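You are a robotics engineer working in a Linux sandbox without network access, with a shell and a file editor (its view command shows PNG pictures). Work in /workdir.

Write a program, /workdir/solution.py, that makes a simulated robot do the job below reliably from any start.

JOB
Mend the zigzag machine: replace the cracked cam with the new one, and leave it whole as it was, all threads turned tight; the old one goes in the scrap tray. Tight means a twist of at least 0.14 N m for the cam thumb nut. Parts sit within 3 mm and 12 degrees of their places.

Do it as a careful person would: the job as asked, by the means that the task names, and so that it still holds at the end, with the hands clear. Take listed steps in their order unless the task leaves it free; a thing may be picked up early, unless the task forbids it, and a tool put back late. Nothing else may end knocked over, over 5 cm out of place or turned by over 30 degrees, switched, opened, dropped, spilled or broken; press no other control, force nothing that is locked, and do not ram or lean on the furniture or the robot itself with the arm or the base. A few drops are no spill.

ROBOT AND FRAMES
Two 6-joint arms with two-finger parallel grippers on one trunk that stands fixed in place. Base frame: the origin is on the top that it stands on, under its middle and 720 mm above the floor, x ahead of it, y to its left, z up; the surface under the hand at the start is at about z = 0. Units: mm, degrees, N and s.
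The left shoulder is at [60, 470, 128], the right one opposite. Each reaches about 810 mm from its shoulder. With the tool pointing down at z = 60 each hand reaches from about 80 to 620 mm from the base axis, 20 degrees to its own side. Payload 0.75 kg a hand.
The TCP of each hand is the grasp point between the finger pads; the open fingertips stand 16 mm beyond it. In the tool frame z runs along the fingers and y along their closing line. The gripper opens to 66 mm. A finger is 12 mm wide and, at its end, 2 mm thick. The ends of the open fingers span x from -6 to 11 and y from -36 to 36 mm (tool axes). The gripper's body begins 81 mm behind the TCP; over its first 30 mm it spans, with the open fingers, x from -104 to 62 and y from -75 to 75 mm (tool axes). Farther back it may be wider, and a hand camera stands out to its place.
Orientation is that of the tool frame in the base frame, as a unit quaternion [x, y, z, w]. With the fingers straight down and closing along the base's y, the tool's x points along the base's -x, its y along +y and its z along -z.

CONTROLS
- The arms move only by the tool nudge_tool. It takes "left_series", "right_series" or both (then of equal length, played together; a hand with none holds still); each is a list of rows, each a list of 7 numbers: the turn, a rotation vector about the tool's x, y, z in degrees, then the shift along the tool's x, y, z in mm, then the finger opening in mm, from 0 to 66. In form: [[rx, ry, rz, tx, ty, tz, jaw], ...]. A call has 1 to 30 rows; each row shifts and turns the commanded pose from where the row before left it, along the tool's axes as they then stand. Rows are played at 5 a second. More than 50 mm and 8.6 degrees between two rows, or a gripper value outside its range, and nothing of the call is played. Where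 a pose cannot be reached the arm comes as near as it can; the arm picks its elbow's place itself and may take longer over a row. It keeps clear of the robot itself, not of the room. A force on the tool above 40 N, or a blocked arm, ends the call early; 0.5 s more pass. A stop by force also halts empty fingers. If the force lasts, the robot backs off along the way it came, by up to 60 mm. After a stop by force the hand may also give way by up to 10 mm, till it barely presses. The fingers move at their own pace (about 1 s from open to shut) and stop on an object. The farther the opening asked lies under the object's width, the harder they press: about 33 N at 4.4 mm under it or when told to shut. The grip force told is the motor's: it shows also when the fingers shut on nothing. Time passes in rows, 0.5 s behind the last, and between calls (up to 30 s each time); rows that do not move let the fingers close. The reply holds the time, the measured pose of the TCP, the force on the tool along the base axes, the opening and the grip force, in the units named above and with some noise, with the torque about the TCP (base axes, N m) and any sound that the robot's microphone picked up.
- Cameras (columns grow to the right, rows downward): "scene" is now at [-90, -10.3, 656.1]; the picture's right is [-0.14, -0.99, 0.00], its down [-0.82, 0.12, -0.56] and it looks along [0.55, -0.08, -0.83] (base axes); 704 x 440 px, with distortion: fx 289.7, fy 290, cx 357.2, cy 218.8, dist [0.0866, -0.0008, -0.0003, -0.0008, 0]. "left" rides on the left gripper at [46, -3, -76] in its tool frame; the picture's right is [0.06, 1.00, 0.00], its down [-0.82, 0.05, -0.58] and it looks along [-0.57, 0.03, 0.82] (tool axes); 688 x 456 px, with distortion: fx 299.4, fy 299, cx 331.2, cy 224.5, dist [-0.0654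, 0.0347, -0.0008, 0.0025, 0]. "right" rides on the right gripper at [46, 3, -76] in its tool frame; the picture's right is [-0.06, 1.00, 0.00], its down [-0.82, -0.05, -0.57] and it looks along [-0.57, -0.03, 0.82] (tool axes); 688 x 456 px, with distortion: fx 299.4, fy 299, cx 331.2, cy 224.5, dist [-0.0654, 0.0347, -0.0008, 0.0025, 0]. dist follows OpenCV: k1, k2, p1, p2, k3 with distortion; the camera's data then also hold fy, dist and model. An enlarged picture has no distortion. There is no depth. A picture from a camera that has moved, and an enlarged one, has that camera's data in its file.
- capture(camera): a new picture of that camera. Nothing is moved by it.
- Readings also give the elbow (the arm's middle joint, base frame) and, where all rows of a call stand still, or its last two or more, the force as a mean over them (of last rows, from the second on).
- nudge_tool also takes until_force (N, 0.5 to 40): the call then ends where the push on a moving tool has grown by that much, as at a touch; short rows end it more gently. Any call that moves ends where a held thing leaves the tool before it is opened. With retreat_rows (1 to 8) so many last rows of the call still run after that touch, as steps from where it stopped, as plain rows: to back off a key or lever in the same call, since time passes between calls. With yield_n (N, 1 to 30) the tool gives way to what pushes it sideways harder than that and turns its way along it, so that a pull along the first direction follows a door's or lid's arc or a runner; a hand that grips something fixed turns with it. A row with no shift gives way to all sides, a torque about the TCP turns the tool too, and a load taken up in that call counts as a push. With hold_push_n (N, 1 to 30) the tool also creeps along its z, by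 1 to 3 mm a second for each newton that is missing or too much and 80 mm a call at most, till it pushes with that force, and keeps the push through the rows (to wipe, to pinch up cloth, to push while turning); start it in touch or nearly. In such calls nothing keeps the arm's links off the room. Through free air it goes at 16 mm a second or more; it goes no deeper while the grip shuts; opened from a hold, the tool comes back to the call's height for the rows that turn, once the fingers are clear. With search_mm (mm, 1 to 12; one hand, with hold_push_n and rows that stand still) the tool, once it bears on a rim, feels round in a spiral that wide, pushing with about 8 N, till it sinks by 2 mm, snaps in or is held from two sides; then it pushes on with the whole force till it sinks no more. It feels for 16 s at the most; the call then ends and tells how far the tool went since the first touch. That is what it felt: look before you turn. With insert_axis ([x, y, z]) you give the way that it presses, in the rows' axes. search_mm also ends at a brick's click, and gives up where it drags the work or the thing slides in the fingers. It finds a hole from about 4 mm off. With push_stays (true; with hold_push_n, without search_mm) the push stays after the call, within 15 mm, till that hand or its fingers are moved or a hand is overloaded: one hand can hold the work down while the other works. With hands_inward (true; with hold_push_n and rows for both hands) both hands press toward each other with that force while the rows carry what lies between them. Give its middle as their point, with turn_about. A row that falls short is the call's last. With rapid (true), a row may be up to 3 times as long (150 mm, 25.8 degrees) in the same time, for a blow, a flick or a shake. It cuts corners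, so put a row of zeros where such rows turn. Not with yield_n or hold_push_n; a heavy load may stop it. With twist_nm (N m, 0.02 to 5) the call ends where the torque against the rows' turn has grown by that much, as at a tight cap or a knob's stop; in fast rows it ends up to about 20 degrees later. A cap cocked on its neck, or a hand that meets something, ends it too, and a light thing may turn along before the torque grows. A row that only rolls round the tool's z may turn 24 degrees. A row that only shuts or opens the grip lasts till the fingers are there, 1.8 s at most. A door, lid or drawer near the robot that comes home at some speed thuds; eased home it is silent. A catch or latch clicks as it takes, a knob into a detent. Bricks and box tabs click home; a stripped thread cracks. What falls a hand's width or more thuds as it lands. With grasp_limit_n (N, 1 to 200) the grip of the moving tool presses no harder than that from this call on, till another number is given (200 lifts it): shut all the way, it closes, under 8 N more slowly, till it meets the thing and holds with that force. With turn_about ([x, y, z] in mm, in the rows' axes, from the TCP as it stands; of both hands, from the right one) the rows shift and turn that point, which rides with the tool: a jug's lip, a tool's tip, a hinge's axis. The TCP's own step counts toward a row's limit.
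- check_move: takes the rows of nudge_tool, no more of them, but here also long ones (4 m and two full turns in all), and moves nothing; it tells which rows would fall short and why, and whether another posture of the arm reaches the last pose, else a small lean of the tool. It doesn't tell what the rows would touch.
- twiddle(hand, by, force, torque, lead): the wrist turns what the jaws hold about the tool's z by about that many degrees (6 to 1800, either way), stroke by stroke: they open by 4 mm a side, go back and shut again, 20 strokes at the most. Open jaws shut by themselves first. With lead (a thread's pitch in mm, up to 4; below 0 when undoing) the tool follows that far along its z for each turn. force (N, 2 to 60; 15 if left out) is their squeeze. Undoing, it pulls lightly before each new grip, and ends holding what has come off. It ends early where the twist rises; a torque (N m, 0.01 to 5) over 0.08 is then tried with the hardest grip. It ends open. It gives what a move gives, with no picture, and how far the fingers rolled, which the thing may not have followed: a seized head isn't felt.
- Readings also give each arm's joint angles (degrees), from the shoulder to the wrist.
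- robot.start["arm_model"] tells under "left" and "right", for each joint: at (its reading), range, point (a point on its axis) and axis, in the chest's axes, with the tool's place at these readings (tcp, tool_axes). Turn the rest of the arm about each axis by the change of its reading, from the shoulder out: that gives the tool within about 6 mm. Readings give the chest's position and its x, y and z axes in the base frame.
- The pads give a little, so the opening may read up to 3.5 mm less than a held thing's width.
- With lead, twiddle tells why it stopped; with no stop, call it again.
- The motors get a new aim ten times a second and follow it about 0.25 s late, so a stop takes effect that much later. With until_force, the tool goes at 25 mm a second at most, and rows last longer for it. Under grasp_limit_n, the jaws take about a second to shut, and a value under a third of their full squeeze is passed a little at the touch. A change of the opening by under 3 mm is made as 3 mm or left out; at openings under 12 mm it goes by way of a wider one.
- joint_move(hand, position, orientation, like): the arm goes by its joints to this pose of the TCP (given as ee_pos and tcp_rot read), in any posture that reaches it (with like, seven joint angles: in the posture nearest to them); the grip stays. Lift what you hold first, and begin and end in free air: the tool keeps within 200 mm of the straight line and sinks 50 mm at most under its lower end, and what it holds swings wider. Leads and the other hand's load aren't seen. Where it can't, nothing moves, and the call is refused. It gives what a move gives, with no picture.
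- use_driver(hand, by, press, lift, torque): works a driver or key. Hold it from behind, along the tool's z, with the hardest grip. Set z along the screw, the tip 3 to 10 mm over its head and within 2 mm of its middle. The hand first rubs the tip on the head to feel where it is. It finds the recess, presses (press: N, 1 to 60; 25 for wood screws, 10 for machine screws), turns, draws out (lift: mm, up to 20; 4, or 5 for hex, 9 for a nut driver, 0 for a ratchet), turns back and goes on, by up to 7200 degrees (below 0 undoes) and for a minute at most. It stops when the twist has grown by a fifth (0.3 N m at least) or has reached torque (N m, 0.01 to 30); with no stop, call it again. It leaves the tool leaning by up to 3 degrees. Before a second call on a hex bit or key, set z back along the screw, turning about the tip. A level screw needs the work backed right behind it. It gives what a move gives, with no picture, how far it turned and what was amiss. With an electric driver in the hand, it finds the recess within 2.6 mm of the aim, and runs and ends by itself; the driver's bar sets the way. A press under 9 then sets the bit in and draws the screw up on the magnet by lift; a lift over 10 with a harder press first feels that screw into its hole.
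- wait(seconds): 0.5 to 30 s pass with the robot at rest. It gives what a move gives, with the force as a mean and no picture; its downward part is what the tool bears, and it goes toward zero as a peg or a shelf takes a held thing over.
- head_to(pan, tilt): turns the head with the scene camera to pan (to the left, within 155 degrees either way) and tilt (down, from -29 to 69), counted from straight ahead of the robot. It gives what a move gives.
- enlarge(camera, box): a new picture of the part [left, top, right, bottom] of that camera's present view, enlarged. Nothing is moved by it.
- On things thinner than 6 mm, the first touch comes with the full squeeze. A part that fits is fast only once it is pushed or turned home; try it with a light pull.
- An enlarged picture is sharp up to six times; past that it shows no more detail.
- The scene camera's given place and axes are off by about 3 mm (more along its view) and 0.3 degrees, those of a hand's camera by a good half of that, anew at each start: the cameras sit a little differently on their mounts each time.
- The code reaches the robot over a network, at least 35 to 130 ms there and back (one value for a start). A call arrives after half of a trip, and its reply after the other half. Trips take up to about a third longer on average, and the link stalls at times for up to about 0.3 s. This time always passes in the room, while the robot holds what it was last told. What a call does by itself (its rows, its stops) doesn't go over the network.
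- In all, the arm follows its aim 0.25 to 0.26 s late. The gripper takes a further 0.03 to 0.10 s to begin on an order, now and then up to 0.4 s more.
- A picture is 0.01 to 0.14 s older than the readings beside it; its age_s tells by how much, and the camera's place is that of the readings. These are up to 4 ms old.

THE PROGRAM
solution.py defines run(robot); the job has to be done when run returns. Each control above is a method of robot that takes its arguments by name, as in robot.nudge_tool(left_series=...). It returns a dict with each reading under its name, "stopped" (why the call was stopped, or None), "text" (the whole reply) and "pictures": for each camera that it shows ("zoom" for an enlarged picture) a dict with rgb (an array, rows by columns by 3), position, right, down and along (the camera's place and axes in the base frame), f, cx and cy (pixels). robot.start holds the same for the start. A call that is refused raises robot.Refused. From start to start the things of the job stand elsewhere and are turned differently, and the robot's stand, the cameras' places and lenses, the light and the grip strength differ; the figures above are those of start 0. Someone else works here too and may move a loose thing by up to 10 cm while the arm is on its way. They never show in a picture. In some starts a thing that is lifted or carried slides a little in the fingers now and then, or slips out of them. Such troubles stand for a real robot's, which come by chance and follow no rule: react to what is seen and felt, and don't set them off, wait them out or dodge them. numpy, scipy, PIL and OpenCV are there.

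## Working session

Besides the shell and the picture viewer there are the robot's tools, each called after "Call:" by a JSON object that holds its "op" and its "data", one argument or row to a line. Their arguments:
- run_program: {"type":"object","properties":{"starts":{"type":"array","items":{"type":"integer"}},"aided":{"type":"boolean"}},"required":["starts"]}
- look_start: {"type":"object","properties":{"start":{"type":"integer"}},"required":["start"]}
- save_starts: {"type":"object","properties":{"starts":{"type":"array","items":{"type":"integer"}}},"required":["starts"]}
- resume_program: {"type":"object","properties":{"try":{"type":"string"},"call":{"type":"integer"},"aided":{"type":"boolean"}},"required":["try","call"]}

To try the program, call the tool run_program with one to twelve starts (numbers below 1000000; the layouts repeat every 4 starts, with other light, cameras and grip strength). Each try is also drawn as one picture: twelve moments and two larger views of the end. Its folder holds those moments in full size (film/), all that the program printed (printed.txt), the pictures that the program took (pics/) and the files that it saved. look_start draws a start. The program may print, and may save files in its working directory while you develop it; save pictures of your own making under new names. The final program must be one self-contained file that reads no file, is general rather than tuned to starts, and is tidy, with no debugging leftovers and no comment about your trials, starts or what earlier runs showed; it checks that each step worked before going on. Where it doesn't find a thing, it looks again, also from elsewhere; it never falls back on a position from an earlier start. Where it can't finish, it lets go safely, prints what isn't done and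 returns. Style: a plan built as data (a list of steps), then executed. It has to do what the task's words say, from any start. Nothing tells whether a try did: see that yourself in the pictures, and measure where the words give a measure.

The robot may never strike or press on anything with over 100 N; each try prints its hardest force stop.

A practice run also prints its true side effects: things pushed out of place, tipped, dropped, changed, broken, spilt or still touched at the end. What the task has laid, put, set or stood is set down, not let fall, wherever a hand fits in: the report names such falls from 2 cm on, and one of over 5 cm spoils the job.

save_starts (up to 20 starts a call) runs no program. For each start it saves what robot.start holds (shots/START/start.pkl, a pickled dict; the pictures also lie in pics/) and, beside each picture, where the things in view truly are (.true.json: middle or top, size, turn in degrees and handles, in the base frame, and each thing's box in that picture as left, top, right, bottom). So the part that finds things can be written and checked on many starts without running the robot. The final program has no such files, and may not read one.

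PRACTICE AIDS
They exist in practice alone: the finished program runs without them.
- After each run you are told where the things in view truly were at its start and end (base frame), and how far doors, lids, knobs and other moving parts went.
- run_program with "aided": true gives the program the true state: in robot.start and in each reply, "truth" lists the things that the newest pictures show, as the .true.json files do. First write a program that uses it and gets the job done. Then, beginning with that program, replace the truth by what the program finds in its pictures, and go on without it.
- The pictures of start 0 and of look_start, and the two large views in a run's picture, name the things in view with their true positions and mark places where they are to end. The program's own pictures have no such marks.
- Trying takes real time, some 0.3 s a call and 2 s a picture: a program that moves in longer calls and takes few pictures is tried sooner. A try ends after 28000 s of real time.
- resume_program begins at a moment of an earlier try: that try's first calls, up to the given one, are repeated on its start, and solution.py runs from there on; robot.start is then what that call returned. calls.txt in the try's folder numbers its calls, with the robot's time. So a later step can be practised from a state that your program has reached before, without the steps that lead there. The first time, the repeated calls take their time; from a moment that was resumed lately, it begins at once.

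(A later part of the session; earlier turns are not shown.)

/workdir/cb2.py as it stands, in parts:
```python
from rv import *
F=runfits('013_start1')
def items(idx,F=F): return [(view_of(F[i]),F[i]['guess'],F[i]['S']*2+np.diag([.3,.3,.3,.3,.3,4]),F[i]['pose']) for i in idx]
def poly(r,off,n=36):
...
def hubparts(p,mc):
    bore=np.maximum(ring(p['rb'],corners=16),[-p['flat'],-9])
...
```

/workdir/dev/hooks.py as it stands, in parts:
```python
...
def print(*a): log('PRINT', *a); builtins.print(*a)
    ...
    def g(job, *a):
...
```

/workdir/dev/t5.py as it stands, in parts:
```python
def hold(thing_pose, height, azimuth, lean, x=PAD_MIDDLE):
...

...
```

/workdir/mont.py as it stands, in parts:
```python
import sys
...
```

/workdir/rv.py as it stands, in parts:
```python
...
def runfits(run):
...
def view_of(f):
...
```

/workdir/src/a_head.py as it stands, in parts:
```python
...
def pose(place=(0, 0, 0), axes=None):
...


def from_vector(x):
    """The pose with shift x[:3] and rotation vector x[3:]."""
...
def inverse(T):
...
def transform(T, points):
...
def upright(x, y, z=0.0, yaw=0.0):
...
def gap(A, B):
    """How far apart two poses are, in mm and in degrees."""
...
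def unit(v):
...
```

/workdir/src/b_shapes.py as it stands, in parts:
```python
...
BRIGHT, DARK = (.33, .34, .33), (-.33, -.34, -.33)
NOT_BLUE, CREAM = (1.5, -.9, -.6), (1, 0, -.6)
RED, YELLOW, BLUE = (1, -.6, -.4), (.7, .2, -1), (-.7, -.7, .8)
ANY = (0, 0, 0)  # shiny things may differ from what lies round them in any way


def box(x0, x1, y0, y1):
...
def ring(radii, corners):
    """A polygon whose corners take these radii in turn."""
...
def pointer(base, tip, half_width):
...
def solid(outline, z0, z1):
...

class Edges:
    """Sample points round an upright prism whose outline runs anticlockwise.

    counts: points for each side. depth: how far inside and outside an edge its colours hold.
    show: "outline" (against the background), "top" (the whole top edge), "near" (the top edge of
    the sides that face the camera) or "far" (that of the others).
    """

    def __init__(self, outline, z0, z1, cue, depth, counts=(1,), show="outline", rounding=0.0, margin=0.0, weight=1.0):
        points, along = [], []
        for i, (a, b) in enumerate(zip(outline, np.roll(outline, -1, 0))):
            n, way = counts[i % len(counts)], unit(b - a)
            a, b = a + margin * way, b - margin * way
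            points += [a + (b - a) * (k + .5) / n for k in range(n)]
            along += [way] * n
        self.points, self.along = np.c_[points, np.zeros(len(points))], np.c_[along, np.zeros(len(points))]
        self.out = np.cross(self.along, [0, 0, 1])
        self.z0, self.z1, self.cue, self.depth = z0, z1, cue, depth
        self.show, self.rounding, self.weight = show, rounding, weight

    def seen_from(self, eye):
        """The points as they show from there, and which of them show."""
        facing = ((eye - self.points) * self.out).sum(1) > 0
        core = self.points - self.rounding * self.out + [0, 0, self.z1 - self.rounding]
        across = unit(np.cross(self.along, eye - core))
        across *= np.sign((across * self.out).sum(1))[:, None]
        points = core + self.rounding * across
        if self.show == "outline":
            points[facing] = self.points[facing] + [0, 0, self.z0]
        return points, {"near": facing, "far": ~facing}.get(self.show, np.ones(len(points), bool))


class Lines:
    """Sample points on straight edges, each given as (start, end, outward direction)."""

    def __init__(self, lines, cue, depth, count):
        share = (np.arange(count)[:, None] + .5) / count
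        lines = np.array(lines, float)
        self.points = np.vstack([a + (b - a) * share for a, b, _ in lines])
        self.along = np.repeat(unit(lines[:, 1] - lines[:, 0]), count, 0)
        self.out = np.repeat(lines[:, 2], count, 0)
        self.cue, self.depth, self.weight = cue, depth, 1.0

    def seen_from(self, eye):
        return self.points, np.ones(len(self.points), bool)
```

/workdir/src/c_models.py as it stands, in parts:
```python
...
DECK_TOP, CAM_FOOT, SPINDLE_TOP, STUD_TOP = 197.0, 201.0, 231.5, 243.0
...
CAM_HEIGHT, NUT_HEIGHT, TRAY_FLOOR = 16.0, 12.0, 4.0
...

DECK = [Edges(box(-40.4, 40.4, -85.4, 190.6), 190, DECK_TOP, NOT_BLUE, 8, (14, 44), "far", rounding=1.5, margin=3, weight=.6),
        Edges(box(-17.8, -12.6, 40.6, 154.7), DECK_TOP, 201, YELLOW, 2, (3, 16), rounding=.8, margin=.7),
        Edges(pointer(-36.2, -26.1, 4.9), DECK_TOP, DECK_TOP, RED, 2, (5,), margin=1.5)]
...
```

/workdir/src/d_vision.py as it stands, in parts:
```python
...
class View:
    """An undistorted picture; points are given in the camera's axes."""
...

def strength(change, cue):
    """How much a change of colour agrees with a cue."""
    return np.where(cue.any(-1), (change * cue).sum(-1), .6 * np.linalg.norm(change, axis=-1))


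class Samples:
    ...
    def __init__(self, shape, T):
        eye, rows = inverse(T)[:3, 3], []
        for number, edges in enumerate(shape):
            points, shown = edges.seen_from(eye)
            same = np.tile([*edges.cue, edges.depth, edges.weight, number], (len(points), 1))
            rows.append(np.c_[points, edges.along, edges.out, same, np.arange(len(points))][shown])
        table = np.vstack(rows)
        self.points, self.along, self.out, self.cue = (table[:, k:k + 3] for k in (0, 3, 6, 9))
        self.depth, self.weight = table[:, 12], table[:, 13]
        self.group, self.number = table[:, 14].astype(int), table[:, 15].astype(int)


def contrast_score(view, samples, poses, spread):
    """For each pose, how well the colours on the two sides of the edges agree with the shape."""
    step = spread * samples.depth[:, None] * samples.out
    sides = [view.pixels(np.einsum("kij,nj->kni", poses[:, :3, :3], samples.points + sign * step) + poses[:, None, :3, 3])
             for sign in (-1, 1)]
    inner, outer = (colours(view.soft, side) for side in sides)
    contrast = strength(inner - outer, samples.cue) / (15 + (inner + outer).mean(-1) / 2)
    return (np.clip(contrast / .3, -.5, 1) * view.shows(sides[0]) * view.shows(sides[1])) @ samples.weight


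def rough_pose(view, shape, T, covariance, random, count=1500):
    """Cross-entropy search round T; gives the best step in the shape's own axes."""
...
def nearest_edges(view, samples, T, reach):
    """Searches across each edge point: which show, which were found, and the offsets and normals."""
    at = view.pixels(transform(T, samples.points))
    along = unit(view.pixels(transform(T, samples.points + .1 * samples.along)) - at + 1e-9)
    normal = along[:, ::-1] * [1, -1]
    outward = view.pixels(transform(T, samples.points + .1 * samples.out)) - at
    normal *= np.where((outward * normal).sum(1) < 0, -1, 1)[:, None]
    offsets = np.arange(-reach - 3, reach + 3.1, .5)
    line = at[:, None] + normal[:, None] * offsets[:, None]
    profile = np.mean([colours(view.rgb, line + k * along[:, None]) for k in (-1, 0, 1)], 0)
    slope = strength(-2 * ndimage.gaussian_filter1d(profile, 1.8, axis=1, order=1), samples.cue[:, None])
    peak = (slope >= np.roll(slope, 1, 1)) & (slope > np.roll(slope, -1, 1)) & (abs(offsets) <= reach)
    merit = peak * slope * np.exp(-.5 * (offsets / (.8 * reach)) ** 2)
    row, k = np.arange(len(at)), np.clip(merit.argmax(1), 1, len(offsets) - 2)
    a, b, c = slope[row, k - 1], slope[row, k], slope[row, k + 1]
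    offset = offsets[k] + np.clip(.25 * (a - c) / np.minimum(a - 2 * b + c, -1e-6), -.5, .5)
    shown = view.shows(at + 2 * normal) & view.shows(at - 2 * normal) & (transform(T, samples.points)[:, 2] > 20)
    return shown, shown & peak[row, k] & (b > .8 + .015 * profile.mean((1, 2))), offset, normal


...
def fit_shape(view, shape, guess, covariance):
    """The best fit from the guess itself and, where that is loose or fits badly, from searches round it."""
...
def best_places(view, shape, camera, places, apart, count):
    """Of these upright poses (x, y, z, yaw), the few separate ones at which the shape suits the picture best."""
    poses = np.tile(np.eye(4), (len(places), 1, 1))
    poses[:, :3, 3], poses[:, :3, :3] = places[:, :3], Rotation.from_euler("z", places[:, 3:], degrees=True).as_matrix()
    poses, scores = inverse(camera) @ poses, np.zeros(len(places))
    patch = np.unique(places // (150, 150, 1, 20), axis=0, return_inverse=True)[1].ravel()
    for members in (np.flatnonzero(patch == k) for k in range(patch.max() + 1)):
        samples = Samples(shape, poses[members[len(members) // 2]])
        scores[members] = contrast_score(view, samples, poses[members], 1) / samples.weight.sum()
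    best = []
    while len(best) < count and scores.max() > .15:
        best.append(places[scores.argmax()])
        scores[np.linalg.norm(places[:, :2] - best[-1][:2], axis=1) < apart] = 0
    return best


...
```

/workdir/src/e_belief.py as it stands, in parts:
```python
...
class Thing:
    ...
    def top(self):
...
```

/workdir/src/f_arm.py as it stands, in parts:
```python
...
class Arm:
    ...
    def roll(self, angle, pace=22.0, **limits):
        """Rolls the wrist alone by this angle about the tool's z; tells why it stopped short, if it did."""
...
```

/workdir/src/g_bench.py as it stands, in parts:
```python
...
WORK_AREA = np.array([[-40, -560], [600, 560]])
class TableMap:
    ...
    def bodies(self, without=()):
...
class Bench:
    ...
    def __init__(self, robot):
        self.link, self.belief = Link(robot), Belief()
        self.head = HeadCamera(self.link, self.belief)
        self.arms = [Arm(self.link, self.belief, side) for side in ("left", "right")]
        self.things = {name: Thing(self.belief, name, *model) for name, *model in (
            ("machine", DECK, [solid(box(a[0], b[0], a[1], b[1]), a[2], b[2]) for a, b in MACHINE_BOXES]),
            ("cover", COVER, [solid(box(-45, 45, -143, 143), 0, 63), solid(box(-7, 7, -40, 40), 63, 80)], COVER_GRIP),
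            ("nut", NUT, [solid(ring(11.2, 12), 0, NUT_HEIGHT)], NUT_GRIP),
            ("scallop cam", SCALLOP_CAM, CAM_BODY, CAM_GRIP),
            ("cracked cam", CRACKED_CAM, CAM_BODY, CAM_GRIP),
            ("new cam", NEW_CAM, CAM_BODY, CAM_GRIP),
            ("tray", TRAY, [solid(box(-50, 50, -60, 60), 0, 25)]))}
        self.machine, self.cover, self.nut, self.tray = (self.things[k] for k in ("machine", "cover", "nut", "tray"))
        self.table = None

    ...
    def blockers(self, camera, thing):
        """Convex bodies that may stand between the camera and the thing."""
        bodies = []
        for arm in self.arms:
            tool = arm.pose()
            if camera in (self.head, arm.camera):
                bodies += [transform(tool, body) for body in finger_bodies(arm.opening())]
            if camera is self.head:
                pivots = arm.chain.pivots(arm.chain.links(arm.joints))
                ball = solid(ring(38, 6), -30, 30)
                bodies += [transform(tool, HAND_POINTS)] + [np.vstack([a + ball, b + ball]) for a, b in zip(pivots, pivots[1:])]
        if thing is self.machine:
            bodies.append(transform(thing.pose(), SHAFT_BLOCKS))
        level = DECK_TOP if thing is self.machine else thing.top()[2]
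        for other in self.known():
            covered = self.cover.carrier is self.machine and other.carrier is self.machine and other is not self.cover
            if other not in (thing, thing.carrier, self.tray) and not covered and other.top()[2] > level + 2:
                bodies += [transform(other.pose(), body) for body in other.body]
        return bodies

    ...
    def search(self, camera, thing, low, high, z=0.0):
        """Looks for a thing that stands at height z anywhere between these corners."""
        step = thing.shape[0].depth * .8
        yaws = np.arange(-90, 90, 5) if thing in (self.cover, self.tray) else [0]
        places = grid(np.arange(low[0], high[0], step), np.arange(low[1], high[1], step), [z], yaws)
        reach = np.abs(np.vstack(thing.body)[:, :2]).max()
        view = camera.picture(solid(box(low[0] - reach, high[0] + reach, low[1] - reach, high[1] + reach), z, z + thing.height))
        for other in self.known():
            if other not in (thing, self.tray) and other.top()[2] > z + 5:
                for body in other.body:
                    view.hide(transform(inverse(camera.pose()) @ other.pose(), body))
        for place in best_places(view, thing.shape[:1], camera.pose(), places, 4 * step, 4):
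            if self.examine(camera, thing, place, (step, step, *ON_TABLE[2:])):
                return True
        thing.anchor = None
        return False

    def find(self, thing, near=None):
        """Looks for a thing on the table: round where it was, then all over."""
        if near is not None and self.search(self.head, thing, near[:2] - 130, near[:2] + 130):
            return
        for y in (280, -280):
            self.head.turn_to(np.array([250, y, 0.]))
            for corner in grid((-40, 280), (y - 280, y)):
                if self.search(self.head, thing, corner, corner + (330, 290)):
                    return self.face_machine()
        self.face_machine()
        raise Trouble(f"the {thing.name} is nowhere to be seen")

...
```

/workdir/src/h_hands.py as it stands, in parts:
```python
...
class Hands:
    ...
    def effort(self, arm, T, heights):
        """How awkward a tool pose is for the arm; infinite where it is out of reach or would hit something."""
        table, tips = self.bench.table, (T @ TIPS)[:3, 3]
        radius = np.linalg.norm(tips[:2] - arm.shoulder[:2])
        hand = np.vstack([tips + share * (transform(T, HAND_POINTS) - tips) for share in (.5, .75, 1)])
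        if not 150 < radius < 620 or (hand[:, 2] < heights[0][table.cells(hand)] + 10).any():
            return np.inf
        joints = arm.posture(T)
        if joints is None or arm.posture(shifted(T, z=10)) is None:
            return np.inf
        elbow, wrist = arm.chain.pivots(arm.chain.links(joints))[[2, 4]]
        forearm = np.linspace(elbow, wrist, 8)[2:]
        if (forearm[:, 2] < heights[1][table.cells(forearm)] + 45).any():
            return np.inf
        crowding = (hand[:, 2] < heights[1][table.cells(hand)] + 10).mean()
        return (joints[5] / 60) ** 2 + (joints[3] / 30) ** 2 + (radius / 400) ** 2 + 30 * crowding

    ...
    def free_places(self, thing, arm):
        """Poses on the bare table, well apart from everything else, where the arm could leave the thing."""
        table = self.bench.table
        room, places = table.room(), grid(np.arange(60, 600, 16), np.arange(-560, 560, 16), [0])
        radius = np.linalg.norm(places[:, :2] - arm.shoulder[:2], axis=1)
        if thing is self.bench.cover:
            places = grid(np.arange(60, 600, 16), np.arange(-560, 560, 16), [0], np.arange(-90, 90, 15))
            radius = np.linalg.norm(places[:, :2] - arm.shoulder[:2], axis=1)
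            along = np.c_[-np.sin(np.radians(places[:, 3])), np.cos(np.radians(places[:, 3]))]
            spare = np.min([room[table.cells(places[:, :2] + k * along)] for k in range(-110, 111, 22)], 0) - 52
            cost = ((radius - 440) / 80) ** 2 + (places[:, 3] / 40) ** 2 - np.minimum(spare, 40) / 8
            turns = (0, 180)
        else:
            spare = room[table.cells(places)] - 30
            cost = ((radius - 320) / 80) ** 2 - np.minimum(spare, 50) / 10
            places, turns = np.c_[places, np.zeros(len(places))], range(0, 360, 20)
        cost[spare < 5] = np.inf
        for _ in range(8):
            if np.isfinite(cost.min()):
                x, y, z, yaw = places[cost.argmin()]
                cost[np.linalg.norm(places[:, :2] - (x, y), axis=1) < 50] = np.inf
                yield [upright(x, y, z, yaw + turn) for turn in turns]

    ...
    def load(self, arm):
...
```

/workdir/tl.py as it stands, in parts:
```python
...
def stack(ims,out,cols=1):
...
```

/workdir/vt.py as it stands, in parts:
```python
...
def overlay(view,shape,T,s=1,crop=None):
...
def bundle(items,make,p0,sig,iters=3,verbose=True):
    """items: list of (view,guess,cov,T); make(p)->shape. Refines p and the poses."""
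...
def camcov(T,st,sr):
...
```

```bash
cd /workdir && grep -v " trim " runs/014_start0/log.txt | grep -E "STEP|choose|BAD|NOTE|STOP|PRINT" | cut -c1-200; awk '/STEP 5/,0' runs/014_start0/log.txt | cut -c1-230 | head -70; python3 mont.py /tmp/a.png 3 0.8 runs/014_start0/map0[1-5].png $(ls runs/014_start0/pics/*zoom.png | tail -1)
```

```text
[  0] === STEP 0 find the machine, the new cam and the tray t 0.0 cpu 0
[ 15]   see#3 new cam by scene: BAD sup 0.37 n 23 sh [0.36 0.44 0.33] step [ 0.3 -1.   0.  -0.  -0.   1.3] m2 0.1  TRUE [165.0, 320.0, 8.0] yaw 25.0 tilt 0 z [0.0, 16.0]
[ 16]   see#5 new cam by scene: BAD sup 0.34 n 21 sh [0.39 0.44 0.  ] step [ 1.8  1.6 -0.1  0.  -0.  -6.7] m2 1.2  TRUE [165.0, 320.0, 8.0] yaw 25.0 tilt 0 z [0.0, 16.0]
[ 17]   see#7 new cam by scene: BAD sup 0.28 n 17 sh [0.33 0.25 0.11] step [-0.3  0.9 -0.1  0.  -0.  -2.2] m2 0.2  TRUE [165.0, 320.0, 8.0] yaw 25.0 tilt 0 z [0.0, 16.0]
[ 18]   see#9 new cam by scene: BAD sup 0.14 n 8 sh [0.22 0.   0.  ] step [ 0.1  0.1 -0.   0.  -0.   0.4] m2 0.0  TRUE [165.0, 320.0, 8.0] yaw 25.0 tilt 0 z [0.0, 16.0]
[ 26]   see#12 tray by scene: BAD sup 0.17 n 6 sh [0.17] step [-3.4  6.5 -0.   0.   0.   8.5] m2 2.4  TRUE [145.0, -260.0, 13.0] yaw 0.0 tilt 0 z [0.0, 25.0]
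[ 27]   see#13 tray by scene: BAD sup 0.11 n 4 sh [0.11] step [ 1.6  2.2 -0.   0.  -0.  -0.7] m2 0.2  TRUE [145.0, -260.0, 13.0] yaw 0.0 tilt 0 z [0.0, 25.0]
[ 29]   see#14 tray by scene: BAD sup 0.43 n 6 sh [0.43] step [ 3.8 -6.2 -0.   0.  -0.  -7.4] m2 2.0  TRUE [145.0, -260.0, 13.0] yaw 0.0 tilt 0 z [0.0, 25.0]
[ 30]   see#15 tray by scene: BAD sup 0.13 n 4 sh [0.13] step [ 7.3 -2.  -0.1 -0.  -0.  -5.5] m2 1.8  TRUE [145.0, -260.0, 13.0] yaw 0.0 tilt 0 z [0.0, 25.0]
[ 31]   see#16 tray by scene: BAD sup 0.37 n 10 sh [0.37] step [ 0.1 -0.7 -0.   0.   0.  -5.1] m2 0.4  TRUE [145.0, -260.0, 13.0] yaw 0.0 tilt 0 z [0.0, 25.0]
[ 32]   see#17 tray by scene: BAD sup 0.34 n 10 sh [0.34] step [-0.9  5.1 -0.   0.   0.   4.7] m2 0.9  TRUE [145.0, -260.0, 13.0] yaw 0.0 tilt 0 z [0.0, 25.0]
[ 40] === STEP 1 take the cover off t 36.8 cpu 24
[ 42]   see#20 tray by scene: BAD sup 0.50 n 18 sh [0.5] step [ 0.9 -1.4  0.5 -0.1 -0.   0.1] m2 1.0  TRUE [145.0, -260.0, 13.0] yaw 0.0 tilt 0 z [0.0, 25.0]
[ 45] choose cover ('left', 'az', -90, 'lean', 10, array([508., 432.,   0.,  30.,   0.])) cpu 0.0
[ 68] === STEP 2 undo the thumb nut t 77.7 cpu 28
[ 72]   see#30 tray by scene: BAD sup 0.50 n 18 sh [0.5] step [-0.2 -0.2  0.1 -0.  -0.   0. ] m2 0.1  TRUE [145.0, -260.0, 13.0] yaw 0.0 tilt 0 z [0.0, 25.0]
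[ 76] choose nut ('left', 'az', -75, 'lean', 0, array([364., 384.,   0.,  60.,   0.])) cpu 0.5
[160] === STEP 3 take the scallop cam off t 233.1 cpu 34
[166]   see#45 tray by scene: BAD sup 0.50 n 18 sh [0.5] step [-0.2 -0.3  0.1 -0.  -0.   0. ] m2 0.1  TRUE [145.0, -260.0, 13.0] yaw 0.0 tilt 0 z [0.0, 25.0]
[170] choose scallop cam ('left', 'az', -75, 'lean', 12, array([316., 544.,   0.,  80.,   0.])) cpu 0.7
[192] === STEP 4 lay the cracked cam in the scrap tray t 276.1 cpu 39
[198]   see#61 tray by scene: BAD sup 0.50 n 18 sh [0.5] step [-0.2 -0.2  0.1 -0.  -0.   0.1] m2 0.1  TRUE [145.0, -260.0, 13.0] yaw 0.0 tilt 0 z [0.0, 25.0]
[201] choose cracked cam ('right', 'az', 75, 'lean', 12, array([ 148.25, -267.83,    4.05,  -20.04,    0.03])) cpu 1.0
[224] === STEP 5 fit the new cam t 319.2 cpu 48
[230]   see#77 tray by scene: BAD sup 0.50 n 18 sh [0.5] step [-0.2 -0.2  0.1 -0.  -0.   0.1] m2 0.1  TRUE [145.0, -260.0, 13.0] yaw 0.0 tilt 0 z [0.0, 25.0]
[233] choose new cam ('left', 'az', -20, 'lean', 0, array([198.28,   3.06, 242.88,  -0.02,   0.06])) cpu 0.3
[274]   see#89 new cam by left: BAD sup 0.50 n 22 sh [0.65 0.06 0.67] step [-0.   0.   0.  -0.   0.8  0. ] m2 0.7  TRUE [195.0, 5.0, 209.0] yaw 0.0 tilt 1 z [201.0, 218.0]
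[275]   see#90 new cam by left: BAD sup 0.53 n 23 sh [0.57 0.06 1.  ] step [ 0.9 -0.8 -0.6  0.9 -2.2 -4. ] m2 0.5  TRUE [195.0, 5.0, 209.0] yaw 0.0 tilt 1 z [201.0, 218.0]
    log('=== STEP', i, text, 't', job.bench.link.readings['clock'], 'cpu', round(time.process_time())); return f(job, *a)
[224] === STEP 5 fit the new cam t 319.2 cpu 48
[225]   r glide t=325 tips [ 297.2 -469.2  308.4] miss [-2.7 -0.1  1.1] [ 0.1 -0.5  0.1] q [  0 -19  91   0 110   3] F [-6.0, 2.1, -7.2] jaw 36.7/0.0
[226]   see#73 cover by scene: ok  sup 0.91 n 103 sh [0.91 0.88] step [ 0.2  0.  -0.1  0.  -0.   0. ] m2 0.1 -> [512.2 430.1  -0.3] yaw 30.2 tilt 0.0 TRUE [508.0, 430.0, 40.0] yaw 30.0 tilt 0 z [0.0, 80.0]
[227]   see#74 nut by scene: ok  sup 0.95 n 42 sh [0.93 1.  ] step [ 0.  0.  0.  0. -0.  0.] m2 0.0 -> [365.9 381.8   0. ] yaw 59.8 tilt 0.0 TRUE [362.0, 383.0, 6.0] yaw 60.0 tilt 0 z [0.0, 12.0]
[228]   see#75 scallop cam by scene: ok  sup 1.00 n 61 sh [1. 1. 1.] step [-0.1  0.   0.1 -0.  -0.   0. ] m2 0.0 -> [319.2 545.    0.2] yaw 80.4 tilt 0.1 TRUE [316.0, 546.0, 8.0] yaw 80.0 tilt 0 z [0.0, 16.0]
[229]   see#76 new cam by scene: ok  sup 0.84 n 52 sh [0.75 1.   1.  ] step [-0.  -0.   0.1  0.  -0.  -0. ] m2 0.0 -> [168.2 318.2   0.2] yaw 25.2 tilt 0.2 TRUE [165.0, 320.0, 8.0] yaw 25.0 tilt 0 z [0.0, 16.0]
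[230]   see#77 tray by scene: BAD sup 0.50 n 18 sh [0.5] step [-0.2 -0.2  0.1 -0.  -0.   0.1] m2 0.1  TRUE [145.0, -260.0, 13.0] yaw 0.0 tilt 0 z [0.0, 25.0]
[232]   see#78 tray by scene: ok  sup 0.78 n 28 sh [0.78] step [ 1.8  2.2  0.2 -0.  -0.   5. ] m2 0.7 -> [ 148.6 -267.1    0.1] yaw -0.0 tilt 0.0 TRUE [145.0, -260.0, 13.0] yaw 0.0 tilt 0 z [0.0, 25.0]
[233] choose new cam ('left', 'az', -20, 'lean', 0, array([198.28,   3.06, 242.88,  -0.02,   0.06])) cpu 0.3
[234]   l glide t=333 tips [172.2 315.9  64.1] miss [ 1.  -1.2  2.9] [-0.5 -0.2  0.4] q [ 57 -25 144  -6  61  35] F [1.6, 0.9, 3.2] jaw 37.4/0.2
[235]   see#79 new cam by left: ok  sup 0.96 n 59 sh [0.94 1.   1.  ] step [-0.6  0.2 -0.9  0.1  0.1  0.1] m2 0.3 -> [168.1 318.2   0.1] yaw 25.2 tilt 0.2 TRUE [165.0, 320.0, 8.0] yaw 25.0 tilt 0 z [0.0, 16.0]
[236]   l glide t=336 tips [173.1 316.5  30.7] miss [ 2.  -0.5  2.6] [-0.4 -0.5  0.4] q [ 57 -20 148  -7  52  36] F [1.4, 0.8, 2.7] jaw 37.4/0.0
[237]   l trim t=337 tips [172.9 316.4  30.7] miss [ 1.8 -0.7  2.5] [-0.4 -0.4  0.2] q [ 57 -20 148  -6  52  35] F [3.5, -2.4, -0.2] jaw 37.4/0.0
[238]   l trim t=338 tips [171.1 315.6  30.6] miss [-0.1 -1.5  2.5] [-0.7 -0.1 -0.2] q [ 57 -20 148  -6  52  35] F [0.1, -2.2, -1.5] jaw 37.4/0.1
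[239]   l trim t=339 tips [171.5 316.2  30.6] miss [ 0.3 -0.8  2.4] [-0.6 -0.2  0.1] q [ 57 -20 148  -6  52  35] F [4.3, -3.4, 0.3] jaw 37.4/0.0
[240]   see#80 new cam by left: ok  sup 0.98 n 60 sh [0.97 1.   1.  ] step [ 0.3 -0.5 -0.4  0.  -0.   0.1] m2 1.4 -> [168.1 318.2   0.1] yaw 25.2 tilt 0.2 TRUE [165.0, 320.0, 8.0] yaw 25.0 tilt 0 z [0.0, 16.0]
[241]   l glide t=342 tips [171.8 318.2  10.6] miss [0.7 1.2 1.7] [-0.4 -0.5  0.1] q [ 57 -17 151  -7  46  35] F [0.0, 1.3, 1.7] jaw 37.4/0.0
[242]   l trim t=343 tips [171.4 317.8  10.2] miss [0.3 0.8 1.4] [-0.5 -0.5  0.1] q [ 57 -17 151  -7  46  35] F [2.2, -5.5, -1.4] jaw 37.4/0.1
[243]   l trim t=344 tips [171.2 317.4  10.3] miss [0.1 0.3 1.4] [-0.7 -0.4 -0.4] q [ 57 -17 151  -6  46  35] F [0.5, -1.9, -1.2] jaw 37.4/0.1
[244]   l trim t=345 tips [170.5 316.7  10.4] miss [-0.6 -0.4  1.5] [-0.8 -0.2 -0.2] q [ 57 -17 151  -6  46  35] F [-0.2, -2.8, -2.5] jaw 37.4/0.0
[245]   l trim t=346 tips [171.3 317.   10.2] miss [ 0.2 -0.1  1.3] [-0.8 -0.5  0.2] q [ 57 -17 151  -6  45  35] F [1.4, -1.1, -0.8] jaw 37.4/0.0
[246]   l trim t=348 tips [172.  316.7  10.3] miss [ 0.8 -0.3  1.4] [-0.9 -0.6 -0.1] q [ 57 -17 151  -6  45  35] F [3.0, -3.0, -2.2] jaw 37.4/0.0
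[247]   l trim t=349 tips [170.8 317.7  10.2] miss [-0.4  0.7  1.3] [-0.6 -0.4  0.1] q [ 57 -17 151  -6  46  35] F [2.1, -3.5, -3.5] jaw 37.4/0.0
[248]   see#81 new cam by left: ok  sup 0.98 n 53 sh [0.97 1.   1.  ] step [ 0.1 -0.1 -0.2  0.  -0.   0. ] m2 0.3 -> [168.1 318.2   0.1] yaw 25.2 tilt 0.2 TRUE [165.0, 320.0, 8.0] yaw 25.0 tilt 0 z [0.0, 16.0]
[249]   l set_jaw t=350 tips [170.3 317.3  10.6] [0] {} -> 24.6 T [0.11, -0.04, 0.07] q [ 57 -17 151  -6  46  35] F [2.7, -4.9, -0.2] jaw 24.6/33.4
[250]   see#82 new cam by left: ok  sup 0.98 n 47 sh [0.96 1.   1.  ] step [ 0.3 -0.  -0.1  0.1  0.   0.1] m2 0.1 -> [168.1 318.4   0.1] yaw 25.3 tilt 0.2 TRUE [165.0, 320.0, 8.0] yaw 25.0 tilt 0 z [0.0, 16.0]
[251]   l glide t=352 tips [170.9 316.3  33.9] miss [ 0.9 -1.1  3.2] [-0.7 -0.2 -0.1] q [ 57 -21 149  -6  52  35] F [-1.2, -1.0, -5.7] jaw 24.6/32.8
[253]   l glide t=360 tips [202.9   1.2 270.6] miss [ 3.5 -0.   1.1] [-0.3 -0.   0.2] q [ 75  41  16  -6 123  28] F [0.4, -1.6, 2.6] jaw 24.6/33.6
[254]   l trim t=361 tips [200.7   2.8 269.6] miss [1.2 1.6 0.1] [0.1 0.6 0. ] q [ 75  40  18  -5 122  28] F [-1.3, 7.2, -2.6] jaw 24.6/32.8
[255]   see#83 machine by left: ok  sup 0.98 n 47 sh [0.96 1.   1.  ] step [-0.2  0.5 -1.9  0.2  0.2 -0.4] m2 1.4 -> [198.5   3.1  -0.1] yaw -0.0 tilt 0.1 
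[256]   see#84 new cam by left: ok  sup 0.71 n 36 sh [0.5  0.94 1.  ] step [ 0.   0.  -0.1  0.  -0.1 -0. ] m2 0.0 -> [198.4   5.2 260.9] yaw 0.4 tilt 0.3 TRUE [196.0, 7.0, 268.0] yaw 0.0 tilt 1 z [260.0, 277.0]
[257]   l glide t=364 tips [201.   -0.8 254.3] miss [ 2.2 -2.1 -5.3] [0.6 0.1 0.1] q [ 76  37  27  -6 116  28] F [4.9, -19.4, 8.4] jaw 24.6/32.5
[258]   l trim t=365 tips [199.2   1.2 260.9] miss [ 0.4 -0.1  1.3] [ 0.4  0.2 -0.1] q [ 76  37  25  -6 118  28] F [-0.8, 4.0, -3.7] jaw 24.6/33.2
[259]   see#85 machine by left: ok  sup 0.95 n 48 sh [0.89 1.   1.  ] step [-0.7 -0.4 -0.4  0.   0.1 -0. ] m2 0.4 -> [198.4   3.1  -0.1] yaw -0.0 tilt 0.1 
[260]   see#86 new cam by left: ok  sup 0.78 n 38 sh [0.61 0.94 1.  ] step [-0. -0.  0. -0.  0. -0.] m2 0.0 -> [197.7   3.6 250.7] yaw -0.1 tilt 0.5 TRUE [195.0, 5.0, 258.0] yaw 0.0 tilt 1 z [249.0, 266.0]
[261]   l glide t=366 tips [199.9  -0.6 250.7] miss [ 1.1 -1.8 -5.8] [ 0.5  0.3 -0. ] q [ 76  36  31  -5 114  28] F [5.8, -20.1, 8.5] jaw 24.6/32.8
[262]   l trim t=368 tips [199.6   1.2 255.7] miss [ 0.8 -0.1 -0.8] [ 0.4  0.3 -0. ] q [ 76  36  29  -5 115  28] F [0.9, 0.2, -3.2] jaw 24.6/32.9
[263]   l trim t=369 tips [199.4   0.1 255.7] miss [ 0.6 -1.2 -0.8] [ 0.   0.2 -0.1] q [ 76  35  30  -5 115  28] F [4.2, -13.8, 6.8] jaw 24.6/32.5
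[264]   l trim t=370 tips [198.9   2.1 258.9] miss [0.1 0.8 2.4] [ 0.3  0.2 -0.1] q [ 76  36  29  -5 116  28] F [-2.8, 11.3, -8.2] jaw 24.6/32.7
[265]   l trim t=371 tips [199.8  -0.9 253.4] miss [ 1.  -2.2 -3.1] [ 0.4  0.2 -0. ] q [ 76  36  29  -5 115  28] F [2.0, -6.3, 5.8] jaw 24.6/32.5
[266]   l trim t=372 tips [199.4   1.4 257.2] miss [0.6 0.1 0.7] [ 0.7  0.3 -0.2] q [ 76  37  27  -5 117  28] F [-0.5, 2.4, -3.4] jaw 24.6/33.0
[267]   l glide t=375 tips [199.4   0.1 243.2] miss [-0.1 -1.2 -1.8] [0.1 0.2 0. ] q [ 76  33  36  -5 111  28] F [4.5, -17.8, 8.7] jaw 24.6/32.9
[268]   see#87 machine by left: ok  sup 0.97 n 46 sh [0.93 1.   1.  ] step [-0.8  0.2 -0.6  0.   0.2  0. ] m2 0.4 -> [198.4   3.1  -0.1] yaw -0.0 tilt 0.1 
[269]   see#88 new cam by left: ok  sup 0.79 n 39 sh [0.61 1.   1.  ] step [-0.   0.   0.   0.1  0.   0. ] m2 0.0 -> [197.9   1.9 233. ] yaw 0.1 tilt 0.2 TRUE [195.0, 4.0, 240.0] yaw 0.0 tilt 1 z [232.0, 248.0]
[270]   l glide t=376 tips [199.5   0.2 243.8] miss [-0.  -1.1 -0.7] [0.1 0.1 0.1] q [ 76  33  37  -5 110  28] F [4.0, -17.4, 9.2] jaw 24.6/32.7
[271]   l trim t=377 tips [199.2   1.6 244.4] miss [-0.3  0.3 -0.1] [ 0.3  0.1 -0.3] q [ 76  33  37  -5 111  28] F [-1.3, 4.0, -3.2] jaw 24.6/32.3
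[272]   l glide t=379 tips [199.6   1.1 232.1] miss [ 0.1 -0.2 -3.9] [ 0.9  0.2 -0.1] q [ 76  32  40  -5 108  28] F [4.2, -18.3, 8.0] jaw 24.6/32.9
[272] peck -9.897915738279693 TRUE [195.0, 5.0, 228.0] yaw 0.0 tilt 2 z [220.0, 237.0]
[273]   l glide t=382 tips [199.7   1.2 212.9] miss [ 0.2 -0.1  7.4] [-0.8 -0.2 -0. ] q [ 76  28  51  -5 100  28] F [3.7, -12.0, 12.3] jaw 24.6/32.9
[273] seat 1.3973113388491925 TRUE [195.0, 5.0, 209.0] yaw 0.0 tilt 1 z [201.0, 218.0]
[274]   see#89 new cam by left: BAD sup 0.50 n 22 sh [0.65 0.06 0.67] step [-0.   0.   0.  -0.   0.8  0. ] m2 0.7  TRUE [195.0, 5.0, 209.0] yaw 0.0 tilt 1 z [201.0, 218.0]
[275]   see#90 new cam by left: BAD sup 0.53 n 23 sh [0.57 0.06 1.  ] step [ 0.9 -0.8 -0.6  0.9 -2.2 -4. ] m2 0.5  TRUE [195.0, 5.0, 209.0] yaw 0.0 tilt 1 z [201.0, 218.0]
[275] Traceback (most recent call last):
  File "solution.py", line 1377, in run
    try: (experiment if 'experiment' in globals() else _run)(robot)
         ~~~~~~~~~~~~~~~~~~~~~~~~~~~~~~~~~~~~~~~~~~~~~~~~~~~^^^^^^^
  File "solution.py", line 1282, in run
    step(job, job.bench.things[name])
    ~~~~^^^^^^^^^^^^^^^^^^^^^^^^^^^^^
  File "solution.py", line 1371, in g
    log('=== STEP', i, text, 't', job.bench.link.readings['clock'], 'cpu', round(time.process_time())); return f(job, *a)
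                                                                                                               ~^^^^^^^^^
  File "solution.py", line 1262, in fit_cam
    hands.check_hold(cam)
    ~~~~~~~~~~~~~~~~^^^^^
  File "solution.py", line 1046, in check_hold
    raise Trouble(f"the {thing.name} does not show in the fingers")
<run_path>.Trouble: the new cam does not show in the fingers

[275] cpu 55.277721815
```

View /tmp/a.png

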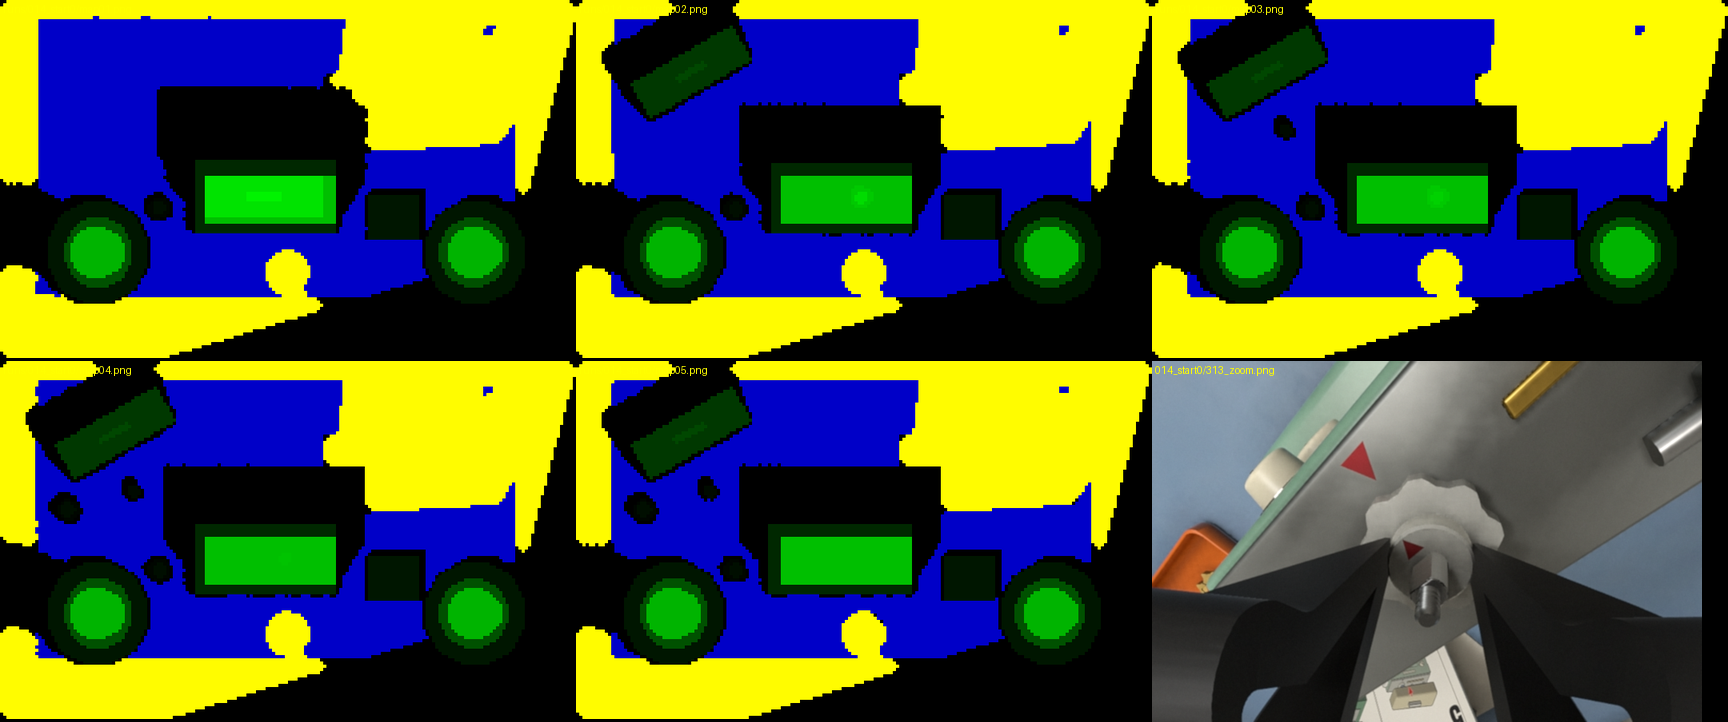

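```bash
cd /workdir && python3 - <<'E'
s=open('src/b_shapes.py').read()
s=s.replace('''ANY = (0, 0, 0)  # shiny things may differ from what lies round them in any way
''','')
a=s.index('class Edges'); b=s.index('class Lines')
s=s[:a]+'''class Edges:
    """Sample points round an upright prism whose outline runs anticlockwise.

    counts: points for each side. depth: how far inside and outside an edge its colours hold.
    lenience: how much an edge counts whose colours go against the cue. rounding: of the top and bottom edges.
    """

    def __init__(self, outline, z0, z1, cue, depth, counts=(1,), lenience=0.0, rounding=(0, 0), margin=0.0,
                 weight=1.0, far_only=False):
        points, along = [], []
        for i, (a, b) in enumerate(zip(outline, np.roll(outline, -1, 0))):
            n, way = counts[i % len(counts)], unit(b - a)
            a, b = a + margin * way, b - margin * way
            points += [a + (b - a) * (k + .5) / n for k in range(n)]
            along += [way] * n
        self.points, self.along = np.c_[points, np.zeros(len(points))], np.c_[along, np.zeros(len(points))]
        self.out = np.cross(self.along, [0, 0, 1])
        self.z0, self.z1, self.cue, self.depth, self.lenience = z0, z1, cue, depth, lenience
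        self.rounding, self.weight, self.far_only = rounding, weight, far_only

    def seen_from(self, eye):
        """The points of the outline as it shows from there, and which of them are to be used."""
        facing = ((eye - self.points) * self.out).sum(1, keepdims=True) > 0
        radius = np.where(facing, self.rounding[1], self.rounding[0])
        core = self.points - radius * self.out + np.where(facing, self.z0 + radius, self.z1 - radius) * [0, 0, 1]
        across = unit(np.cross(self.along, eye - core))
        across *= np.sign((across * self.out).sum(1, keepdims=True))
        return core + radius * across, ~(facing[:, 0] & self.far_only)


'''+s[b:]
s=s.replace("self.cue, self.depth, self.weight = cue, depth, 1.0","self.cue, self.depth, self.weight, self.lenience = cue, depth, 1.0, 0.0")
open('src/b_shapes.py','w').write(s)

s=open('src/c_models.py').read()
a=s.index('DECK = ['); b=s.index('CAM_BODY')
s=s[:a]+'''DECK = [Edges(box(-40.4, 40.4, -85.4, 190.6), 190, DECK_TOP, NOT_BLUE, 8, (14, 44), rounding=(1.5, 0), margin=3, weight=.6,
              far_only=True),
        Edges(box(-17.8, -12.6, 40.6, 154.7), DECK_TOP, 201, YELLOW, 2, (3, 16), rounding=(.8, 0), margin=.7),
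        Edges(pointer(-36.2, -26.1, 4.9), DECK_TOP, DECK_TOP, RED, 2, (5,), margin=1.5)]
COVER = [Edges(box(-45, 45, -142, 142), 0, 62.8, CREAM, 12, (8, 36), rounding=(12.4, 0), margin=16),
         Edges(box(-6.4, 6.4, -39.1, 39.1), 77.6, 80, DARK, 4, (3, 10), rounding=(1, 0), margin=2.5, weight=.5)]
NUT = [Edges(ring(10.1, 28), NUT_HEIGHT, NUT_HEIGHT, NOT_BLUE, 2, lenience=.6),
       Edges(ring(3.45, 16), NUT_HEIGHT, NUT_HEIGHT, DARK, 1.2, lenience=.6)]
TRAY = [Edges(box(-49.8, 49.8, -59.6, 59.6), 0, 25, RED, 8, (8, 10), lenience=.3, rounding=(2, 9), margin=16)]


def cam_shape(radii, cue, mark_cue):
    """A cam's mark and the flat of its bore lie toward -x."""
    bore = np.maximum(ring(5.41, 16), [-3.62, -9])
    return [Edges(ring(radii, 36), 0, 7.1, cue, 3, lenience=.4),
            Edges(bore, CAM_HEIGHT, CAM_HEIGHT, DARK, 1.5, lenience=.3, weight=.7),
            Edges(pointer(-6.1, -11.9, 3.1), CAM_HEIGHT, CAM_HEIGHT, mark_cue, 1, (3,), margin=1)]


ZIGZAG = [20.85, 20.85, 23, 23]
NEW_CAM = cam_shape(ZIGZAG, BRIGHT, RED)
CRACKED_CAM = cam_shape((5 * ZIGZAG)[:19] + [18.6, 17.3, 16.3, 19.6, 23] + 3 * ZIGZAG, YELLOW, (.3, -1, .2))
SCALLOP_CAM = cam_shape([23, 23, 21.2, 21, 20.5, 21, 21.2, 23, 23], BLUE, BRIGHT)
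'''+s[b:]
open('src/c_models.py','w').write(s)

s=open('src/d_vision.py').read()
s=s.replace('''def strength(change, cue):
    """How much a change of colour agrees with a cue."""
    return np.where(cue.any(-1), (change * cue).sum(-1), .6 * np.linalg.norm(change, axis=-1))''','''def strength(change, cue, lenience):
    """How much a change of colour speaks for an edge."""
    agreement = (change * cue).sum(-1)
    return np.where(lenience > 0, np.maximum(agreement, lenience * np.linalg.norm(change, axis=-1)), agreement)''')
s=s.replace("edges.weight, number]","edges.weight, edges.lenience, number]")
s=s.replace('''        self.depth, self.weight = table[:, 12], table[:, 13]
        self.group, self.number = table[:, 14].astype(int), table[:, 15].astype(int)''','''        self.depth, self.weight, self.lenience = table[:, 12:15].T
        self.group, self.number = table[:, 15].astype(int), table[:, 16].astype(int)''')
s=s.replace("strength(inner - outer, samples.cue)","strength(inner - outer, samples.cue, samples.lenience)")
s=s.replace("samples.cue[:, None])\n","samples.cue[:, None], samples.lenience[:, None])\n")
s=s.replace('''        scores[members] = contrast''','''        samples.lenience[:] = 0
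        scores[members] = contrast''')
open('src/d_vision.py','w').write(s)

s=open('src/g_bench.py').read()
s=s.replace('''        level = DECK_TOP if thing is self.machine else thing.top()[2]
''','''        level = DECK_TOP if thing is self.machine else thing.top()[2]
        if DECK_TOP < level < STUD_TOP - 2:
            bodies.append(transform(self.machine.pose(), solid(ring(5, 8), level, STUD_TOP)))
''')
s=s.replace("yaws = np.arange(-90, 90, 5) if thing in (self.cover, self.tray) else [0]","yaws = np.arange(-90, 90, 5 if thing is self.cover else 12) if thing in (self.cover, self.tray) else [0]")
s=s.replace('''        for y in (280, -280):''','''        if self.search(self.head, thing, *WORK_AREA):
            return
        for y in (280, -280):''')
open('src/g_bench.py','w').write(s)

s=open('src/h_hands.py').read()
s=s.replace("+ (radius / 400) ** 2 + 30 * crowding","+ (radius / 400) ** 2 + (50 / joints[2]) ** 2 + 30 * crowding")
s=s.replace("cost = ((radius - 320) / 80) ** 2 - np.minimum(spare, 50) / 10","cost = ((radius - 320) / 80) ** 2 - np.minimum(spare, 40) / 10 + np.linalg.norm(places - self.bench.machine.top(), axis=1) / 100")
open('src/h_hands.py','w').write(s)
E
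cat > refit.py <<'E'
from rv import *
import sys,collections
SH={'cover':COVER,'machine':DECK,'nut':NUT,'scallop cam':SCALLOP_CAM,'cracked cam':CRACKED_CAM,'new cam':NEW_CAM,'tray':TRAY}
run=sys.argv[1]; F=runfits(run); R=collections.defaultdict(list)
for i,f in enumerate(F):
    if len(sys.argv)>2 and f['thing'] not in sys.argv[2:]: continue
    fit=fit_shape(view_of(f),SH[f['thing']],f['guess'],f['S']); R[f['thing'],f['camera']].append(f"{i}:{f['support']:.2f}>{fit.support:.2f}"+('' if gap(fit.pose,f['pose'])[0]<.7 else '!'))
for k,v in R.items(): print(k,*v)
E
python3 refit.py 014_start0; cat > cb4.py <<'E'
exec(open('cb2.py').read().split('def blue')[0])
def tray(p): return [Edges(box(-p['x'],p['x'],-p['y'],p['y']),0,25,RED,8,(8,10),lenience=.3,rounding=(2,p['r']),margin=16)]
G=runfits('014_start0'); it=items([i for i,f in enumerate(G) if f['thing']=='tray' and f['support']>.45],G)
for n in ('009','271'):
    v=View(load(f'runs/013_start1/pics/{n}_zoom.png')); g=inverse(v.given)@upright(145,-260,0); S=camcov(g,3,.3); it.append((v,g,S,g))
p0=dict(x=49.8,y=59.6,r=9)
it=[(v,g,S,g@from_vector(rough_pose(v,tray(p0),g,S,np.random.default_rng(0)))) for v,g,S,T in it]
p,Ts=bundle(it,tray,p0,dict(x=1,y=1,r=5),5)
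ims=[overlay(i[0],tray(p),T) for i,T in zip(it,Ts)]; print(len(ims))
stack([ims[k] for k in (0,-6,-5,-4,-2,-1)],'/tmp/a.png',3)
E
python3 cb4.py
```

```text
('cover', 'scene') 0:0.99>0.99 1:0.96>0.96 28:0.91>0.91 42:0.91>0.91 57:0.91>0.91 73:0.91>0.91
('new cam', 'scene') 2:0.32>0.38 3:0.37>0.47! 4:0.22>0.32! 5:0.34>0.35! 6:0.26>0.26! 7:0.28>0.29! 8:0.12>0.12! 9:0.14>0.14 10:0.86>0.91 11:0.86>0.91 19:0.82>0.91 29:0.82>0.89 44:0.84>0.88 60:0.84>0.95 76:0.84>0.89
('tray', 'scene') 12:0.17>0.31! 13:0.11>0.36! 14:0.43>0.50! 15:0.13>0.14! 16:0.37>0.41! 17:0.34>0.38! 18:1.00>0.83 20:0.50>0.53! 21:0.61>0.50 30:0.50>0.50 31:0.78>0.56! 45:0.50>0.50 46:0.78>0.50 61:0.50>0.50 62:0.78>0.53! 77:0.50>0.50 78:0.78>0.50
('cover', 'left') 22:0.93>0.93 23:0.80>0.80 24:0.91>0.91 25:0.94>0.94 26:0.89>0.89 27:0.84>0.84
('machine', 'scene') 32:0.97>0.97 47:0.97>0.97
('machine', 'left') 33:0.95>0.95 35:0.86>0.86 37:0.80>0.80 48:0.78>0.78 50:0.78>0.78 52:0.79>0.79 83:0.98>0.98 85:0.95>0.95 87:0.97>0.97
('nut', 'left') 34:0.98>0.98 36:0.86>0.89 38:0.95>0.95 39:0.92>0.92 40:1.00>1.00 41:0.95>1.00
('nut', 'scene') 43:0.98>0.93 58:0.98>0.95 74:0.95>0.98
('scallop cam', 'left') 49:0.93>0.95 51:0.91>0.93 53:0.88>0.87 54:0.81>0.92 55:0.95>0.96 56:0.95>0.95
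('scallop cam', 'scene') 59:1.00>1.00 75:1.00>1.00
('machine', 'right') 63:1.00>1.00 65:0.94>0.94 67:0.94>0.94
('cracked cam', 'right') 64:0.85>0.87 66:0.73>0.79 68:0.66>0.71 69:0.72>0.76 71:0.95>0.93 72:0.91>0.89
('tray', 'right') 70:1.00>1.00
('new cam', 'left') 79:0.96>0.96 80:0.98>0.98 81:0.98>1.00 82:0.98>0.98 84:0.71>0.85 86:0.78>0.91 88:0.79>0.95 89:0.50>0.67 90:0.53>0.57
{'x': (50.21, 0.31), 'y': (60.31, 0.35), 'r': (7.6, 2.36)} support,res [0.85 0.06] min [0.78 0.03]
14
```

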